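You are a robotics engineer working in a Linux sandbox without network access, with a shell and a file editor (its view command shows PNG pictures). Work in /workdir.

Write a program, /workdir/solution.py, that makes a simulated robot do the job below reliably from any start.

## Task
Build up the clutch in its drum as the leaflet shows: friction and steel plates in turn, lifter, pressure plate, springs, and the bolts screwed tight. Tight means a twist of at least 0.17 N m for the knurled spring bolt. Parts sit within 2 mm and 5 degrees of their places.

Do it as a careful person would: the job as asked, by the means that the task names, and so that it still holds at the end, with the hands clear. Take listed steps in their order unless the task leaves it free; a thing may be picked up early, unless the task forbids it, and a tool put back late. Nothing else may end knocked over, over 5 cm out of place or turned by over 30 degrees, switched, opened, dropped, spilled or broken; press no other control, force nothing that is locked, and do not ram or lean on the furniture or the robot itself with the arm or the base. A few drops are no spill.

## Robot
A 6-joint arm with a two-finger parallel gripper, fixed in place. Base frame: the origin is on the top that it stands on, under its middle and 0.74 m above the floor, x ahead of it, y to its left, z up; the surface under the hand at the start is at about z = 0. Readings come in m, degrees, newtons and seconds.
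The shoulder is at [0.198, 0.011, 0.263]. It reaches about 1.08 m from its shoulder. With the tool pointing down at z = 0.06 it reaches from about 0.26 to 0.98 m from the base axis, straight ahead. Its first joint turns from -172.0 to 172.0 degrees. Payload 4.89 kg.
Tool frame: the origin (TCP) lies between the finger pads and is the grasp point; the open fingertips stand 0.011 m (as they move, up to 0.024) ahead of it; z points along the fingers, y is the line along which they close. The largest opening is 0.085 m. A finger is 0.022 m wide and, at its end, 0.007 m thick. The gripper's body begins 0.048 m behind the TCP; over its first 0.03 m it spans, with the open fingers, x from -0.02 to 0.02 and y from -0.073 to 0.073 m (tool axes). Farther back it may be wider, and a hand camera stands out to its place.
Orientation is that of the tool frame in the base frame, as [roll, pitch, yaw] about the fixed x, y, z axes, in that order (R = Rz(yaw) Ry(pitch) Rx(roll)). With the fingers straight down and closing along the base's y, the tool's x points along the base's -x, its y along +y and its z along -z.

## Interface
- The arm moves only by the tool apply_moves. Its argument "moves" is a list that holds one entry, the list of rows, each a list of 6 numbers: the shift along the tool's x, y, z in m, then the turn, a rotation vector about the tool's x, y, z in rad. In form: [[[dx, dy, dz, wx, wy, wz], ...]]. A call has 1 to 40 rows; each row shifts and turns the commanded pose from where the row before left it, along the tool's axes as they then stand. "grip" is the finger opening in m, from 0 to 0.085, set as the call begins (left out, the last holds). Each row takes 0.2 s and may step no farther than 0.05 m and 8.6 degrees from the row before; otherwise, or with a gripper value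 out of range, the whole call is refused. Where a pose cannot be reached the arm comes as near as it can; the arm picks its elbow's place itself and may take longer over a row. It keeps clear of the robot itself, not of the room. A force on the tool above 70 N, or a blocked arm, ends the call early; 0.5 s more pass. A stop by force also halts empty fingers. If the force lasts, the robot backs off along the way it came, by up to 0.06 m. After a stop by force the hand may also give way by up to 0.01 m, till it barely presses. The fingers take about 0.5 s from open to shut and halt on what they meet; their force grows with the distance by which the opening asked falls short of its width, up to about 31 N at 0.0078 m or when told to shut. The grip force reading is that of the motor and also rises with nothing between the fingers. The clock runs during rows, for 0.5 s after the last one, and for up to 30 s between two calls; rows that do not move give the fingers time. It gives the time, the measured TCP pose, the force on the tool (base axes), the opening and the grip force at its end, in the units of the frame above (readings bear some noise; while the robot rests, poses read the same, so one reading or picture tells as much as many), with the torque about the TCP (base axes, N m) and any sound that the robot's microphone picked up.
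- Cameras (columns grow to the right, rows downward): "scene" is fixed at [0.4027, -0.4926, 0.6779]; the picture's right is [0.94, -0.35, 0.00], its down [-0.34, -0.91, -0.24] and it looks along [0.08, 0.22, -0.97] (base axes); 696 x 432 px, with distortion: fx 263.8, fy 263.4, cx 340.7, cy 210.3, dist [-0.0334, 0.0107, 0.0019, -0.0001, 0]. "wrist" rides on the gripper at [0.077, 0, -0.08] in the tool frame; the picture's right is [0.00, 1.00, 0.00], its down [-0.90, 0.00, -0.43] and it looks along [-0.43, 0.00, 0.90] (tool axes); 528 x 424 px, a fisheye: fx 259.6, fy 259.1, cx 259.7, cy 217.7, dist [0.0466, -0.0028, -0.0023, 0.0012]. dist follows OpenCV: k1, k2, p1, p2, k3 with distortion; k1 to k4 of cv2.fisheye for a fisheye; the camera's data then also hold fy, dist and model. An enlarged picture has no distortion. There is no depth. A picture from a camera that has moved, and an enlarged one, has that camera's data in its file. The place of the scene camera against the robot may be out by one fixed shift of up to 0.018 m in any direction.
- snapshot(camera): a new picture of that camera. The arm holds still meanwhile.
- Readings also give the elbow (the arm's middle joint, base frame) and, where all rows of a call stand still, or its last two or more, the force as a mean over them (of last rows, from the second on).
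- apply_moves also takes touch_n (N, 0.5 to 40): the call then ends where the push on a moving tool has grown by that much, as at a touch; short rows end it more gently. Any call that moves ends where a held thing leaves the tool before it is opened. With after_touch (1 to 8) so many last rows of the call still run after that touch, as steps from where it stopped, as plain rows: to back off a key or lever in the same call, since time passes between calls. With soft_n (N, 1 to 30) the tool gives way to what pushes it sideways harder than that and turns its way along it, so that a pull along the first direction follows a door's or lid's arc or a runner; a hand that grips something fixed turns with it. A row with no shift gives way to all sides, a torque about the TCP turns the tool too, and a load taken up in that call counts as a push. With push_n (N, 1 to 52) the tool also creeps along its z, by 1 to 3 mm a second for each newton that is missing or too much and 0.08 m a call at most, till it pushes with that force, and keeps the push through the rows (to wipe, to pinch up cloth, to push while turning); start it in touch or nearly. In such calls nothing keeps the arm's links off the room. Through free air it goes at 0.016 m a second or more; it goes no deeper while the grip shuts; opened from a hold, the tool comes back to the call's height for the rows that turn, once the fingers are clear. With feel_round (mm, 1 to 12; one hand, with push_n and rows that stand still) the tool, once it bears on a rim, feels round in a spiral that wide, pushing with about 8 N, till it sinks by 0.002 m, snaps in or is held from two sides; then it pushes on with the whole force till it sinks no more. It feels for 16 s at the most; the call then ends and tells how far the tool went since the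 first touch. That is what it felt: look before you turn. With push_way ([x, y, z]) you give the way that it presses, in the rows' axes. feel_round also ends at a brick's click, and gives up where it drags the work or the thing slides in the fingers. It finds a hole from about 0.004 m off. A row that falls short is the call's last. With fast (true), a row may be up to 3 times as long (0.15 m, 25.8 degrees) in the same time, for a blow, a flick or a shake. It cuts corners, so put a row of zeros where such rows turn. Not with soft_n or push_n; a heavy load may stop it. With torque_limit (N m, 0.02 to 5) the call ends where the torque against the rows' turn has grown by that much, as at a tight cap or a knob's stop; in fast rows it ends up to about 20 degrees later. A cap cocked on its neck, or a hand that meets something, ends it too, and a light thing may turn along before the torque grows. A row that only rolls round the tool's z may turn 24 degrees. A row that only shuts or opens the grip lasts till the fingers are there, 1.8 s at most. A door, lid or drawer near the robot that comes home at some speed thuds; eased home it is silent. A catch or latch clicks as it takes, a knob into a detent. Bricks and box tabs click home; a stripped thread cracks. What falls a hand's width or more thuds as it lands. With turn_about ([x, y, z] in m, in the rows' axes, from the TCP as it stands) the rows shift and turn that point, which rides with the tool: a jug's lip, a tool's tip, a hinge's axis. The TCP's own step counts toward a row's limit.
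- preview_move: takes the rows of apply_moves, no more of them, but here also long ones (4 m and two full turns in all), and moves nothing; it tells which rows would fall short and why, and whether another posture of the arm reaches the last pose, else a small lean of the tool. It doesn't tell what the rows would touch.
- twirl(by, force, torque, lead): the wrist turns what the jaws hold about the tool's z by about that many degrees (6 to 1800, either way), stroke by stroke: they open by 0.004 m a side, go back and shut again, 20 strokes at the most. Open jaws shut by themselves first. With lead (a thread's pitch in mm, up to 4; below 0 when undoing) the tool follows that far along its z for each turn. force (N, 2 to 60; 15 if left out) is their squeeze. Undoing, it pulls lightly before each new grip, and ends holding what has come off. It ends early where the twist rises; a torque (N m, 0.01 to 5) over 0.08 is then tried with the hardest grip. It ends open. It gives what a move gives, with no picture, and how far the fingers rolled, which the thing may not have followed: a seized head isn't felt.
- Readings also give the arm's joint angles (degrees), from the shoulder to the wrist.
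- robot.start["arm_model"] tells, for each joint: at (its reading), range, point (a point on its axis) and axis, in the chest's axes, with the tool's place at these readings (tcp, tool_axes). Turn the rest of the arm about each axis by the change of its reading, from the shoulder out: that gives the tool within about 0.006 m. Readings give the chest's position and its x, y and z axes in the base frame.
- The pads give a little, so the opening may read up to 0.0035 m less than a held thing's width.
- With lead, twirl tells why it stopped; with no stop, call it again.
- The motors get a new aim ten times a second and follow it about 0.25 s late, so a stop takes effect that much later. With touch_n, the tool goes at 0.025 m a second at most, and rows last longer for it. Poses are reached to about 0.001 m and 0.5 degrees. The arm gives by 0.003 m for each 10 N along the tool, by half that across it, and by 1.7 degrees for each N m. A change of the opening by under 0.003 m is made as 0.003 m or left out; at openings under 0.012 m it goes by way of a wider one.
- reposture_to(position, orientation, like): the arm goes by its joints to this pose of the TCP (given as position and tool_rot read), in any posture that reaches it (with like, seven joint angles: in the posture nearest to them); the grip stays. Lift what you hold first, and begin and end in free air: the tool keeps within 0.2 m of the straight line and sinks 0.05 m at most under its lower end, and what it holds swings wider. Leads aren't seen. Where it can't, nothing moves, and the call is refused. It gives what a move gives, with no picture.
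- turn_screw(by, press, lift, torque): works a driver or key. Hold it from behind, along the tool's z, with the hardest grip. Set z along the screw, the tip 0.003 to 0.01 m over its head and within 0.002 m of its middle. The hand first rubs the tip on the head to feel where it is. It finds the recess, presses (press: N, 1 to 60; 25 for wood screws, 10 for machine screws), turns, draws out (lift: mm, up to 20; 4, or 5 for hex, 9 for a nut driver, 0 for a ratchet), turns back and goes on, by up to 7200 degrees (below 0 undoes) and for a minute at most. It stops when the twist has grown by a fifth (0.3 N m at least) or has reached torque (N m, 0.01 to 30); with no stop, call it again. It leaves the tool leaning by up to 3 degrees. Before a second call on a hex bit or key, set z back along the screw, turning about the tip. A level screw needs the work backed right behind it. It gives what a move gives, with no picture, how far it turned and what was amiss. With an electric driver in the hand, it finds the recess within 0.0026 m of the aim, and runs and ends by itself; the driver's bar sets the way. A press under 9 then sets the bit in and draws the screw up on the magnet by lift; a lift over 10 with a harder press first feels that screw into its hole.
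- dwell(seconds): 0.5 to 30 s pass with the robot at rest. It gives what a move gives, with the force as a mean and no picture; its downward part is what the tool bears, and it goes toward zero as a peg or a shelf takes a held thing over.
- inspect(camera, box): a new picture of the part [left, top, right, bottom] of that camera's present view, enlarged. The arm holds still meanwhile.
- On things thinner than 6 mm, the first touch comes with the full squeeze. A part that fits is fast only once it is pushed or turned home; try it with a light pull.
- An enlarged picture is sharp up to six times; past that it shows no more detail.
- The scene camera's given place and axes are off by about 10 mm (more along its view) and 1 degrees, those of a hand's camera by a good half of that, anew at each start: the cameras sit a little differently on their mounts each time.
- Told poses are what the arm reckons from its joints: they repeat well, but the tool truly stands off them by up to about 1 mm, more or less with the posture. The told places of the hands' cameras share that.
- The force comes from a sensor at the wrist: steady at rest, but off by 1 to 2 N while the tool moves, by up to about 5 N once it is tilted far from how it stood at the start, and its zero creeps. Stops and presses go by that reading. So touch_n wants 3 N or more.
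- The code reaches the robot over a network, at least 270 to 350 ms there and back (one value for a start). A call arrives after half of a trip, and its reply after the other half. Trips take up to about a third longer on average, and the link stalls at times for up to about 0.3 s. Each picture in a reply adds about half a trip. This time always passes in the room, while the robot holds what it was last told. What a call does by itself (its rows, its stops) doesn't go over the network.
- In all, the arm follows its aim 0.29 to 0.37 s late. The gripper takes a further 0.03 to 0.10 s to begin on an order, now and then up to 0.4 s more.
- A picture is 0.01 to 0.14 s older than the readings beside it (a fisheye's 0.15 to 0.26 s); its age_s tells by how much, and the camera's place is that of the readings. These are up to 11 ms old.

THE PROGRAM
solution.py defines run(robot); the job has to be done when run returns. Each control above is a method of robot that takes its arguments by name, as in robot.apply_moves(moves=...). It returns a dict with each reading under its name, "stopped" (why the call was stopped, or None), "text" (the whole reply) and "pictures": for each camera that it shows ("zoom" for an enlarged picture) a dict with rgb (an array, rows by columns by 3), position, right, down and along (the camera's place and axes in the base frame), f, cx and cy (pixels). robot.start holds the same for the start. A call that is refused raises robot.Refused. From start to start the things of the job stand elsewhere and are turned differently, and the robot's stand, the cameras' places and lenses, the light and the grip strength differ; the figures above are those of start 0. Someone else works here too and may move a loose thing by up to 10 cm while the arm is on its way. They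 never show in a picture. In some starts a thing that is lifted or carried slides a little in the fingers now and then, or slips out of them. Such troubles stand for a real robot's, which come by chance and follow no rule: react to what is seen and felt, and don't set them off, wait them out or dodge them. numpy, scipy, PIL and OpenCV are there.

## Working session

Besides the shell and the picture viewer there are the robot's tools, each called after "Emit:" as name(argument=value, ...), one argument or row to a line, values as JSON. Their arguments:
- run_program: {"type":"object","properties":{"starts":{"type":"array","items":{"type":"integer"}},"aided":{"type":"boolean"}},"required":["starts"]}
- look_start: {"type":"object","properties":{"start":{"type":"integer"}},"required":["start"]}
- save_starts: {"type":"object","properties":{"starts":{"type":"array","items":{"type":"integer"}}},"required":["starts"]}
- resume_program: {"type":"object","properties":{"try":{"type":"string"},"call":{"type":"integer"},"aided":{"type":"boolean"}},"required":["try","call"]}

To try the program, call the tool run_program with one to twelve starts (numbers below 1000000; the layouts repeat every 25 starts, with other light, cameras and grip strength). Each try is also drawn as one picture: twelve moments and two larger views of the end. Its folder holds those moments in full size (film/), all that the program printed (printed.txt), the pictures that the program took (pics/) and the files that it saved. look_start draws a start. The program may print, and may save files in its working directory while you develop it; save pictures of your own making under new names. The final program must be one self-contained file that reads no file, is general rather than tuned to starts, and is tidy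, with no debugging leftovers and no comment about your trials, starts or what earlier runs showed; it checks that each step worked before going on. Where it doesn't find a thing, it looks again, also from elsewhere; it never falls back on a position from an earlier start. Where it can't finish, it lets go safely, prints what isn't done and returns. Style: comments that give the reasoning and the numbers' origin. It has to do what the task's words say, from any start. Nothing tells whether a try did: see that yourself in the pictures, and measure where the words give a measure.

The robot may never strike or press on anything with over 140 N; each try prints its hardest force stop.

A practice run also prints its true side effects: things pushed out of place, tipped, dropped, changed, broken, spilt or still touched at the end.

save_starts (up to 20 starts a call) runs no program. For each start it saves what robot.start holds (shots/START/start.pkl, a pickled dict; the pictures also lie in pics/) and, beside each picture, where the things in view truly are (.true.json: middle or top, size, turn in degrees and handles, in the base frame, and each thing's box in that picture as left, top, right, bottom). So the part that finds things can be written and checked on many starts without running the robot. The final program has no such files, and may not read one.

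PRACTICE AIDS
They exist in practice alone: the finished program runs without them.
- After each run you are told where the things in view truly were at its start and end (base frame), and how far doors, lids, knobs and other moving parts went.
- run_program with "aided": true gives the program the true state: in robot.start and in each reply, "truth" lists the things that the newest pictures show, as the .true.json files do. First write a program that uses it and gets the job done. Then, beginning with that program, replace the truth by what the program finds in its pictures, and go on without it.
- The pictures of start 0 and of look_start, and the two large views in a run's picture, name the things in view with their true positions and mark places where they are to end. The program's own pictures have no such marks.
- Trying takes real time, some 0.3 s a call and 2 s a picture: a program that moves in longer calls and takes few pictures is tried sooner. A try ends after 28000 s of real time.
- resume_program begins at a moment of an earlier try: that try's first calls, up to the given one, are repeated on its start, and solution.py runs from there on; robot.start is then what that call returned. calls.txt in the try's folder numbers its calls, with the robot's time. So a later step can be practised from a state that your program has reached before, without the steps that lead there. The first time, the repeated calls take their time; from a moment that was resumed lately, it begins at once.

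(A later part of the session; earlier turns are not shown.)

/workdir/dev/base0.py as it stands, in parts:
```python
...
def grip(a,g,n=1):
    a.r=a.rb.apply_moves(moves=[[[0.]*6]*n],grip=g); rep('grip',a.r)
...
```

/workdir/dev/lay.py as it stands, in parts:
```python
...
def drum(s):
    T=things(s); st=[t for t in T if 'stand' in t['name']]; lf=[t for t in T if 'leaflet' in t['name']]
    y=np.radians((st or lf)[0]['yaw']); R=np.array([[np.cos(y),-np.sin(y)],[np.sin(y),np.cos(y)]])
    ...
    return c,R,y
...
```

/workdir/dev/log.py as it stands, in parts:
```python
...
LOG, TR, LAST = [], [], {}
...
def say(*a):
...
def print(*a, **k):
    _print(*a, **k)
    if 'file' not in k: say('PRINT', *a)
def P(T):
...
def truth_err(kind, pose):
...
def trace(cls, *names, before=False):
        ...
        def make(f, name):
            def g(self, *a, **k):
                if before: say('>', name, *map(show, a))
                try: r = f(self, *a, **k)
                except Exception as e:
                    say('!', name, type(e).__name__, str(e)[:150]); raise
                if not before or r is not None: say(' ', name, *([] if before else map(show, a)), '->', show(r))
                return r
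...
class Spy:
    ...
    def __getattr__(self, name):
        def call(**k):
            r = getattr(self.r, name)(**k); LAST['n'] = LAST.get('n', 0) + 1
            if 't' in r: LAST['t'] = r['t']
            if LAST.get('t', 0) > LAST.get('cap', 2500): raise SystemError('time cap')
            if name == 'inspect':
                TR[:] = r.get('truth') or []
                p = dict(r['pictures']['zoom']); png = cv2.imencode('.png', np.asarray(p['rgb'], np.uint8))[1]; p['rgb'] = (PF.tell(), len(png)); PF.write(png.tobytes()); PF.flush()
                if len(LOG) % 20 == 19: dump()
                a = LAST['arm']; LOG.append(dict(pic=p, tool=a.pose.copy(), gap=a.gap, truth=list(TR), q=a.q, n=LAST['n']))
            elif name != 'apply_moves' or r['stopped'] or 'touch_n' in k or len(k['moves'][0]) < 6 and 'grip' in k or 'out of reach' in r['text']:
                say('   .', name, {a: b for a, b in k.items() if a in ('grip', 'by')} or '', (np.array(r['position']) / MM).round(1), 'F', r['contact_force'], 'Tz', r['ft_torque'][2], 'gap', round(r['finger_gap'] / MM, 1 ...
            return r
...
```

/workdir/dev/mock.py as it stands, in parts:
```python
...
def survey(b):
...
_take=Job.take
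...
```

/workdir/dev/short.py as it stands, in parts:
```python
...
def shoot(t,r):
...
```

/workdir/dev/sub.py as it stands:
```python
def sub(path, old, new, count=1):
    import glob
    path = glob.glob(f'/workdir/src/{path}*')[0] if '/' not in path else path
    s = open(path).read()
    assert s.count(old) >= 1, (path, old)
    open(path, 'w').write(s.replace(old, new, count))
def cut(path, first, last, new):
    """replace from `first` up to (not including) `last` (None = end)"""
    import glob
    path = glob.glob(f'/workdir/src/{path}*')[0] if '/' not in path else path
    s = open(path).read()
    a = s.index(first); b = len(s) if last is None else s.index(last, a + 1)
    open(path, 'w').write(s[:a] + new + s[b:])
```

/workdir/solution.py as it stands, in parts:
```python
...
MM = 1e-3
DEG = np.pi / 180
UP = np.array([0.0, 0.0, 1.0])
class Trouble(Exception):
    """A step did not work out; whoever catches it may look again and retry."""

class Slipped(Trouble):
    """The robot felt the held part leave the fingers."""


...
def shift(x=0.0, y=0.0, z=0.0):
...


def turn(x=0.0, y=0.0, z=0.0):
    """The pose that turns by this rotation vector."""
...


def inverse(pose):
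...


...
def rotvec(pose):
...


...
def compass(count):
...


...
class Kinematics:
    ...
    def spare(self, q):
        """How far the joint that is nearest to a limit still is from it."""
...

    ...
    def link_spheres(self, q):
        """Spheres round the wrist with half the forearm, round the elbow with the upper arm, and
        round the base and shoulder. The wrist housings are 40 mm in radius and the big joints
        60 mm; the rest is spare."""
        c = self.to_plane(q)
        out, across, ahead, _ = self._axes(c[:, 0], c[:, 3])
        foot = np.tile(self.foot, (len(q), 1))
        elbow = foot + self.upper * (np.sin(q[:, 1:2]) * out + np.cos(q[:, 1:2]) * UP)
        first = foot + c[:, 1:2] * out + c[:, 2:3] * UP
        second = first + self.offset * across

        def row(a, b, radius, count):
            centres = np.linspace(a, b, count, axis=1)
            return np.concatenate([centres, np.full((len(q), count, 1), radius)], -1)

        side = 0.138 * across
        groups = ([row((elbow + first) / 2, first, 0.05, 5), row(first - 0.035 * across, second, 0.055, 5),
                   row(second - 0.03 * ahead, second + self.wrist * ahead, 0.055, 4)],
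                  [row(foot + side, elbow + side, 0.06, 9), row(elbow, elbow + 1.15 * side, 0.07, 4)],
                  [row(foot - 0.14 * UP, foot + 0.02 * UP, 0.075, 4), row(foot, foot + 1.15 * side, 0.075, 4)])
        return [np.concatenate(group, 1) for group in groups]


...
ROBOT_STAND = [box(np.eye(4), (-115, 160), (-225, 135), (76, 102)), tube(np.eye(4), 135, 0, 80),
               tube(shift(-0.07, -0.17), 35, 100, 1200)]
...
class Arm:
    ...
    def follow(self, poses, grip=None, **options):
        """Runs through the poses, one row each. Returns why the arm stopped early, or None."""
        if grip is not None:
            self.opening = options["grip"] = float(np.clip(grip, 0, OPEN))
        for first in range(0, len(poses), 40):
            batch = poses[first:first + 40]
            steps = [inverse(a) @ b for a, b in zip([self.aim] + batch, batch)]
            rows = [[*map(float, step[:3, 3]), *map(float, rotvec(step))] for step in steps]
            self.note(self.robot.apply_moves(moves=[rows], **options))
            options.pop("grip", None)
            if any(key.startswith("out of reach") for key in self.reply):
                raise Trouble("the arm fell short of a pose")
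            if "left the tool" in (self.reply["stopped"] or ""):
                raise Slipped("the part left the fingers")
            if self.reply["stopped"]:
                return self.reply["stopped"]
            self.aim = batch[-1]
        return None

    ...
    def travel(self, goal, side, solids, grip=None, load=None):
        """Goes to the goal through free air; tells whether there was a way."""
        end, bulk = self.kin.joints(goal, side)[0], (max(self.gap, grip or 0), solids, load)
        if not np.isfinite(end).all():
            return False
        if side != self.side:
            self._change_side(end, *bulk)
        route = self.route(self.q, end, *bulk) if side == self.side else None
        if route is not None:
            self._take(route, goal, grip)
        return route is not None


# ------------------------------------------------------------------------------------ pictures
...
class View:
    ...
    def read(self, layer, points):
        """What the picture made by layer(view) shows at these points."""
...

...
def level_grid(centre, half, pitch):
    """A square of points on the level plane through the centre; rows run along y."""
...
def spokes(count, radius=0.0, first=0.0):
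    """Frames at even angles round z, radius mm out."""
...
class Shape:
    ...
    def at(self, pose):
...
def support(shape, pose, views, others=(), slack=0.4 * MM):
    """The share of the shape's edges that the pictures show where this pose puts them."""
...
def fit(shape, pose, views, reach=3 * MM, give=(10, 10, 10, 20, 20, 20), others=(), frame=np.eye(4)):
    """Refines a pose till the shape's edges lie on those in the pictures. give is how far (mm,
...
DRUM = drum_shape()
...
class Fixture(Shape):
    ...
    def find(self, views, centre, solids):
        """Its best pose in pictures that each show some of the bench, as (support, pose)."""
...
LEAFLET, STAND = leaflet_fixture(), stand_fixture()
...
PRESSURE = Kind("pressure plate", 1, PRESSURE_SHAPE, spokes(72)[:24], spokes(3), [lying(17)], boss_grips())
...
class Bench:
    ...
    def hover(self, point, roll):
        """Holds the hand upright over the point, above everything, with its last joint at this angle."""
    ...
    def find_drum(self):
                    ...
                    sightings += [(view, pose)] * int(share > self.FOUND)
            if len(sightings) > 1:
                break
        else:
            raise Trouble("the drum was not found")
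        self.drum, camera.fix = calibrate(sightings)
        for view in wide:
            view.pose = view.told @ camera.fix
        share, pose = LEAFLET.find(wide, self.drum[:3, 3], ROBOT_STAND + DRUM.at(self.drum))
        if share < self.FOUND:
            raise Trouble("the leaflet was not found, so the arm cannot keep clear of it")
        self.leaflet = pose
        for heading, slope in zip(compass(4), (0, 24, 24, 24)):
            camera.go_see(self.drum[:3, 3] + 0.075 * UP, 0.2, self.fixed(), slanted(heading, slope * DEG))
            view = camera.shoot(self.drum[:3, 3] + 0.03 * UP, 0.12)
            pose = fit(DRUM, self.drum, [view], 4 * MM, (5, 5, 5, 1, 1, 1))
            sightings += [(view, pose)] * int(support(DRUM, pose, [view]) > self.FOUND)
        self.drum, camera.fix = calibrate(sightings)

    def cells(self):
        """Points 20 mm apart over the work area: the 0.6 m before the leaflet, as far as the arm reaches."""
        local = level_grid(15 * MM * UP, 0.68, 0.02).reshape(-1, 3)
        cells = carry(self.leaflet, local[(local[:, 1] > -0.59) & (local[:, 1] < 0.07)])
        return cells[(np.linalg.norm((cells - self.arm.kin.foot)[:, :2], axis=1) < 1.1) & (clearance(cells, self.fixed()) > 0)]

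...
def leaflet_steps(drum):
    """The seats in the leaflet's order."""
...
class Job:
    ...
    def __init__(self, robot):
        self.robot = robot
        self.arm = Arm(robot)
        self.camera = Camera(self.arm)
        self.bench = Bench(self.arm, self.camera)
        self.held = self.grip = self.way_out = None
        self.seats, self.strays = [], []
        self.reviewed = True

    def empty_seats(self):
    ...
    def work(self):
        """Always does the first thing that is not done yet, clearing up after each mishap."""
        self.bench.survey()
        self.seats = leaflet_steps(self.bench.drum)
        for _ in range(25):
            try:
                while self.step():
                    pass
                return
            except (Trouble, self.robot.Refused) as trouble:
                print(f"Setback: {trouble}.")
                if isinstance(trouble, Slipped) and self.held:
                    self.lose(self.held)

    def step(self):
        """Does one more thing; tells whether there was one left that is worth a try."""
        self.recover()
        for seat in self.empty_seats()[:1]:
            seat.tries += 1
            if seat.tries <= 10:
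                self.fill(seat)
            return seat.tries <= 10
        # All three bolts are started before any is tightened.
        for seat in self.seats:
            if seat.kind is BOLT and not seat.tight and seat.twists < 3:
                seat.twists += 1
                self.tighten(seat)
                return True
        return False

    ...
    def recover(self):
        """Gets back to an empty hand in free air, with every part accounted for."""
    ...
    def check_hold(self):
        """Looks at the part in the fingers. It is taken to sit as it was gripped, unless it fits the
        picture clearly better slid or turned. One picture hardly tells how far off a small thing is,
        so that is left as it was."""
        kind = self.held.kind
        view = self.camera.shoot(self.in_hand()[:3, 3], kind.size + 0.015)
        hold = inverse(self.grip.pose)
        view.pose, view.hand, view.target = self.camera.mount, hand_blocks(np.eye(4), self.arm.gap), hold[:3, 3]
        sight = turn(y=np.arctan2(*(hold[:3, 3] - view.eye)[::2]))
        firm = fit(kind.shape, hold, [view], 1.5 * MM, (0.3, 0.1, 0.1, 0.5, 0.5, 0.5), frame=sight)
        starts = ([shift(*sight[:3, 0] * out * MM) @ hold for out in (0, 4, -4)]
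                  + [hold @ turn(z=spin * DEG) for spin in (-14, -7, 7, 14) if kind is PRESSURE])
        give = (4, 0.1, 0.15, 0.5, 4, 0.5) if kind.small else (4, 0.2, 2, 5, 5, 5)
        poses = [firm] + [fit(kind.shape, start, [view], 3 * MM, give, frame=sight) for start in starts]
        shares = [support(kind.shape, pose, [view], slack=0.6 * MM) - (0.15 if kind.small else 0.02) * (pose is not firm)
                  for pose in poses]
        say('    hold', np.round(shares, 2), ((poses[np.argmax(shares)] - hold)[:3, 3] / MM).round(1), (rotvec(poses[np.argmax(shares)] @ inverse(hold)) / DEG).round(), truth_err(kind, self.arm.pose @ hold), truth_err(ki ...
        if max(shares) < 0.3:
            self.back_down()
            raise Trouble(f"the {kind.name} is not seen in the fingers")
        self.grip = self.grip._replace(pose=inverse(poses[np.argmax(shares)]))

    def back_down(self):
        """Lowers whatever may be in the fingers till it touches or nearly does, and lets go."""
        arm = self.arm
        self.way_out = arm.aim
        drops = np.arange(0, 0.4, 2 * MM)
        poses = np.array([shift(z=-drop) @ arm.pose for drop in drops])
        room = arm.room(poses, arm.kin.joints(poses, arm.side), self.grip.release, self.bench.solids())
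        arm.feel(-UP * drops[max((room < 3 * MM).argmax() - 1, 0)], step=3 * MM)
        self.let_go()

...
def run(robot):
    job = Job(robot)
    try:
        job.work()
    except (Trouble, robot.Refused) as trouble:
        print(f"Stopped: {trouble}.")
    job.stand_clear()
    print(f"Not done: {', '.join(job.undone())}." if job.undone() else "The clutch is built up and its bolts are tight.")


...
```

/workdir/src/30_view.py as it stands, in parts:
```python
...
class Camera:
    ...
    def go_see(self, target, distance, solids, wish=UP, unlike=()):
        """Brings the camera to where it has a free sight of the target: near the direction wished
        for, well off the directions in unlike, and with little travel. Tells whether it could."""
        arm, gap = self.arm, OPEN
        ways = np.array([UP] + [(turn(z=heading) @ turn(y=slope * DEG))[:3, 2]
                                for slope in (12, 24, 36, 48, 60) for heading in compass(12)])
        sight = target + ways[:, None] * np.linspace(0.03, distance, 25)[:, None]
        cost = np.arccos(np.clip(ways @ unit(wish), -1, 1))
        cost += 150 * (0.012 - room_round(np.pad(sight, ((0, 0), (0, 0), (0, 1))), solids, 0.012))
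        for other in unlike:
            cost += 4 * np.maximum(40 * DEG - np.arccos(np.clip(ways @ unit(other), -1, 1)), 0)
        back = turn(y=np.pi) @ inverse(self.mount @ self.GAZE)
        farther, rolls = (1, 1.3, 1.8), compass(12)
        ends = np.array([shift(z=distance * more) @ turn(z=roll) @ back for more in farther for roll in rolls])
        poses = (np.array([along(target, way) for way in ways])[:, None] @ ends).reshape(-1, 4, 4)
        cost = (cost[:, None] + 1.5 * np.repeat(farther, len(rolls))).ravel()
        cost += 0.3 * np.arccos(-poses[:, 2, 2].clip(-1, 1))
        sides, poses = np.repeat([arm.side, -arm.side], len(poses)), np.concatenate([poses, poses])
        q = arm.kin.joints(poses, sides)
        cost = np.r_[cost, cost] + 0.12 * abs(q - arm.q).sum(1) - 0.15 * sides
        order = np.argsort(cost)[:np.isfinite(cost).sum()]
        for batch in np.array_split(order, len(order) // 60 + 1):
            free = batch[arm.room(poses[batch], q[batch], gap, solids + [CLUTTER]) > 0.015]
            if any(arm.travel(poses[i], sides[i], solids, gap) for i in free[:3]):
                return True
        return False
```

```bash
cd /workdir; cp -r src /tmp/src_031; cat > /tmp/e.py <<'EOF'
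exec(open('/workdir/dev/sub.py').read())
# forearm
sub('10', '''"""Spheres round the wrist with half the forearm, round the elbow with the upper arm, and
        round the base and shoulder. The wrist housings are 40 mm in radius and the big joints
        60 mm; the rest is spare."""''', '''"""Spheres round the wrist with half the forearm, round the rest of the arm, and round the
        base and shoulder. The wrist housings are 40 mm in radius and the big joints 60 mm; the
        rest is spare."""''')
sub('10', '''row(elbow, elbow + 1.15 * side, 0.07, 4)],''', '''row(elbow, elbow + 1.15 * side, 0.07, 4),
                   row(elbow, (elbow + first) / 2, 0.055, 5)],''')
# falling short on the way to a look is no reason to stop
sub('00', '''class Slipped(Trouble):''', '''class FellShort(Trouble):
    """The robot would not go all the way, to keep clear of itself."""


class Slipped(Trouble):''')
sub('20', 'raise Trouble("the arm fell short of a pose")', 'raise FellShort("the arm fell short of a pose")')
sub('20', '''        if route is not None:
            self._take(route, goal, grip)
        return route is not None''', '''        if route is not None:
            with suppress(FellShort):
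                self._take(route, goal, grip)
                return True
        return False''')
sub('20', 'tells whether there was a way."""', 'tells whether it got there."""')
sub('70', '''the 0.6 m before the leaflet, as far as the arm reaches."""
        local = level_grid(15 * MM * UP, 0.68, 0.02)''', '''1.2 by 0.6 m before the leaflet, as far as the arm reaches."""
        local = level_grid(15 * MM * UP, 0.58, 0.02)''')
sub('80', '''        self.bench.survey()
        self.seats = leaflet_steps(self.bench.drum)
        for _ in range(25):''', '''        for _ in range(25):''')
sub('80', '''        self.recover()
        for seat in self.empty_seats()[:1]:''', '''        if not self.seats:
            self.surveys += 1
            if self.surveys > 3:
                return False
            self.bench.survey()
            self.seats = leaflet_steps(self.bench.drum)
        self.recover()
        for seat in self.empty_seats()[:1]:''')
sub('80', "        self.reviewed = True\n", "        self.surveys, self.reviewed = 0, True\n")
sub('80', '''    try:
        job.work()
    except (Trouble, robot.Refused) as trouble:
        print(f"Stopped: {trouble}.")
''', '''    try:
        job.work()
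    except Exception as error:  # Whatever went wrong, the hand still has to let go safely.
        print(f"Stopped: {error!r}.")
''')
# depth of a slide
cut('80', '''        """Looks at the part in the fingers.''', "        kind = self.held.kind", '''        """Looks at the part in the fingers. It is taken to sit as it was gripped, unless it fits the
        picture clearly better slid or turned. One picture tells how far off a small thing is only to
        2 mm, so each millimetre along the line of sight has to earn another half per cent of support."""
''')
cut('80', "        starts = ([shift(*sight", "    def back_down", '''        slides = itertools.product((0, 4, -4), [0], (0, 2.5, -2.5, 5, -5) if kind.small else [0])
        starts = ([shift(*sight[:3, :3] @ slide * MM) @ hold for slide in slides]
                  + [hold @ turn(z=spin * DEG) for spin in (-14, -7, 7, 14) if kind is PRESSURE])
        give = (4, 0.1, 0.15, 0.5, 4, 0.5) if kind.small else (4, 0.2, 2, 5, 5, 5)
        poses = np.array([firm] + [fit(kind.shape, start, [view], 3 * MM, give, frame=sight) for start in starts])
        shares = np.array([support(kind.shape, pose, [view], slack=0.6 * MM) for pose in poses])
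        doubt = np.where(kind.small, 0.15 + 0.005 * abs((poses[1:] - hold)[:, :3, 3] @ sight[:3, 2]) / MM, 0.02)
        best = np.argmax(shares - np.r_[0, doubt])
        say('    hold', np.round(shares[[0, best]], 2), ((poses[best] - hold)[:3, 3] / MM).round(1), (rotvec(poses[best] @ inverse(hold)) / DEG).round(), truth_err(kind, self.arm.pose @ hold), truth_err(kind, self.arm.pose @ poses[best]), P(self.arm.pose @ poses[best])); LOG[-1].update(hold=hold, kind=kind.name)
        if shares[best] < 0.3:
            self.back_down()
            raise Trouble(f"the {kind.name} is not seen in the fingers")
        self.grip = self.grip._replace(pose=inverse(poses[best]))

''')
# leaflet: look again from elsewhere
cut('70', "        share, pose = LEAFLET.find(wide", "        for heading, slope in zip(compass(4), (0, 24", '''        self.find_leaflet(wide)
''')
sub('70', "    def cells(self):", '''    def find_leaflet(self, views):
        """Seeks it in these pictures, and failing that in more from all round the drum."""
        for aside in spokes(5, 200):
            share, pose = LEAFLET.find(views, self.drum[:3, 3], ROBOT_STAND + DRUM.at(self.drum))
            if share > self.FOUND:
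                self.leaflet = pose
                return
            point = (self.drum @ aside)[:3, 3]
            if self.hover(point, 0):
                views = views + [self.camera.shoot(point, 0.5)]
        raise Trouble("the leaflet was not found, so the arm cannot keep clear of it")

    def cells(self):''')
sub('/workdir/dev/log.py', "raise SystemError('time cap')", "raise SystemExit('time cap')")
sub('/workdir/dev/log.py', "LAST.get('cap', 2500)", "LAST.get('cap', 3000)")
sub('/workdir/dev/log.py', "say('!', name, type(e).__name__, str(e)[:150]); raise", "say('!', name, type(e).__name__, str(e)[:150], '' if isinstance(e, Trouble) else traceback.format_exc()); raise")
EOF
python /tmp/e.py; cat > build.sh <<'EOF'
#!/bin/sh
cd /workdir
if [ -n "$1" ]; then cat src/*.py "$@" > solution.py; else cat src/*.py | grep -v '^ *say(' > solution.py; fi
python -c "import runpy; runpy.run_path('/workdir/solution.py')"; rm -f log.txt png.bin
EOF
./build.sh dev/log.py; export OMP_NUM_THREADS=1; python dev/short.py | tail -4; (python dev/holdt.py 0,0,0,0 runs/031_start50 runs/031_start51 runs/031_start67 > /tmp/h0.txt; python dev/holdt.py 0,0,5,4 runs/031_start50 runs/031_start51 runs/031_start67 >> /tmp/h0.txt) & timeout 500 python dev/mock.py 0 5 13 10 22 23 2>&1 | cut -c1-300; wait; cat /tmp/h0.txt
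```

```text
(114 -217 227 t168) [-103.  -48.  153.  113.   97.  142.] [ 47.  27. 173.  27.]
(85 -206 241 t164) [-108.  -55.  153.  110.  101.  133.] [ 32.  27. 169.  27.]
(68 -197 250 t161) [-111.  -59.  153.  108.  103.  127.] [ 20.  28. 166.  20.]
(61 -192 255 t160) [-112.  -61.  153.  107.  104.  125.] [ 15.  29. 165.  15.]
0 undone 0 t 1439 flips 2 cpu 48 MB 149 *ste(935 -319 15 t0) 1.5 w13 0/0 | *lif(544 -401 10 t110) 1.2 w12 0/0 | lif(600 -44 10 t110) 2.7 w21 60/50 | *spr(55 -248 8 t90) 2.9 w16 50/50 | bol(396 -181 12 t90) 3.1 w24 33/60
5 undone 0 t 1397 flips 0 cpu 29 MB 149 *lif(417 396 10 t110) 2.1 w8 10/10 | lif(40 579 10 t110) 2.6 w21 60/50 | *bol(105 136 12 t90) 3.6 w24 61/60
  missing ['bolt']
13 undone 0 t 1596 flips 15 cpu 40 MB 151 *lif(368 -116 19 t0) 1.0 w12 10/10 | *spr(170 45 8 t90) 3.2 w16 30/30 | *bol(233 -18 21 t90) 1.5 w24 10/10
10 undone 0 t 1393 flips 4 cpu 35 MB 151 *lif(489 -654 30 t2) 1.0 w12 18/20
22 undone 0 t 1433 flips 4 cpu 30 MB 151 *ste(217 -62 15 t0) 2.6 w13 6/6 | *bol(422 -465 12 t90) 0.6 w24 10/10
23 undone 0 t 1487 flips 0 cpu 39 MB 151 *ste(955 -243 15 t0) 1.7 w13 6/6 | *ste(921 -408 15 t0) 1.6 w13 0/0 | *lif(351 -514 10 t110) 1.7 w21 0/0 | lif(610 -91 10 t110) 2.7 w21 60/50 | *bol(286 -41 12 t90) 1.0 w24 40/40 | *bol(499 -242 22 t90) 1.4 w24 0/0
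friction plate  18 lost 0 mm [0.2 0.8 1.1 1.3] deg [0.1 0.3 0.6 0.6] firm [0.72 0.82 0.87 0.88] free [0.82 0.88 0.9  0.91]
steel plate     18 lost 0 mm [0.  0.6 0.7 0.9] deg [0.1 0.3 0.5 0.7] firm [0.83 0.95 0.98 0.98] free [0.92 0.97 0.98 1.  ]
lifter          8 lost 0 mm [0.1 0.2 0.5 0.8] deg [0.  0.2 0.4 0.4] firm [0.78 0.86 0.93 0.93] free [0.78 0.86 0.93 0.93]
pressure plate  7 lost 0 mm [0.2 0.4 0.5 0.5] deg [0.1 0.5 0.6 0.6] firm [0.7  0.85 0.86 0.87] free [0.84 0.86 0.89 0.91]
spring          24 lost 0 mm [0.1 0.3 2.5 5. ] deg [ 0.   0.2  6.2 10.1] firm [0.3  0.78 0.87 1.  ] free [0.44 0.82 0.89 1.  ]
bolt            18 lost 0 mm [0.1 0.2 0.5 0.7] deg [0.  0.3 0.8 0.9] firm [0.61 0.81 0.92 0.97] free [0.61 0.81 0.92 0.97]
friction plate  18 lost 0 mm [0.4 0.8 1.1 1.3] deg [0.1 0.3 0.6 0.6] firm [0.49 0.52 0.57 0.6 ] free [0.82 0.88 0.9  0.91]
steel plate     18 lost 0 mm [0.1 0.6 0.8 0.9] deg [0.  0.3 0.5 0.7] firm [0.25 0.5  0.59 0.61] free [0.92 0.97 0.99 0.99]
lifter          8 lost 0 mm [0.7 1.6 4.3 4.3] deg [0.7 1.5 2.6 3.1] firm [0.36 0.42 0.66 0.7 ] free [0.78 0.88 0.92 0.92]
pressure plate  7 lost 0 mm [0.3 0.4 0.6 0.6] deg [0.1 0.5 0.6 0.7] firm [0.36 0.52 0.55 0.57] free [0.83 0.87 0.89 0.91]
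spring          24 lost 0 mm [0.9 1.1 4.1 6.8] deg [ 0.3  3.   7.7 11.3] firm [0.12 0.36 0.45 0.53] free [0.47 0.83 0.9  0.99]
bolt            18 lost 0 mm [1.  4.1 6.4 9.1] deg [0.5 3.7 5.7 7.8] firm [0.28 0.4  0.57 0.66] free [0.66 0.88 0.94 0.96]
```

```bash
cd /workdir; sed -i 's/gap, solids + \[CLUTTER\]) > 0.015\]/gap, solids + [CLUTTER]) > 0.022]/' src/30_view.py; grep -c "> 0.022" src/30_view.py; ./build.sh dev/log.py; OMP_NUM_THREADS=1 timeout 500 python dev/mock.py 13 | cut -c1-200
```

```text
1
  missing ['bolt']
13 undone 0 t 1597 flips 15 cpu 42 MB 153 *lif(368 -116 19 t0) 1.0 w12 10/10 | *spr(170 45 8 t90) 3.2 w16 30/30 | *bol(233 -18 21 t90) 1.5 w24 10/10
```

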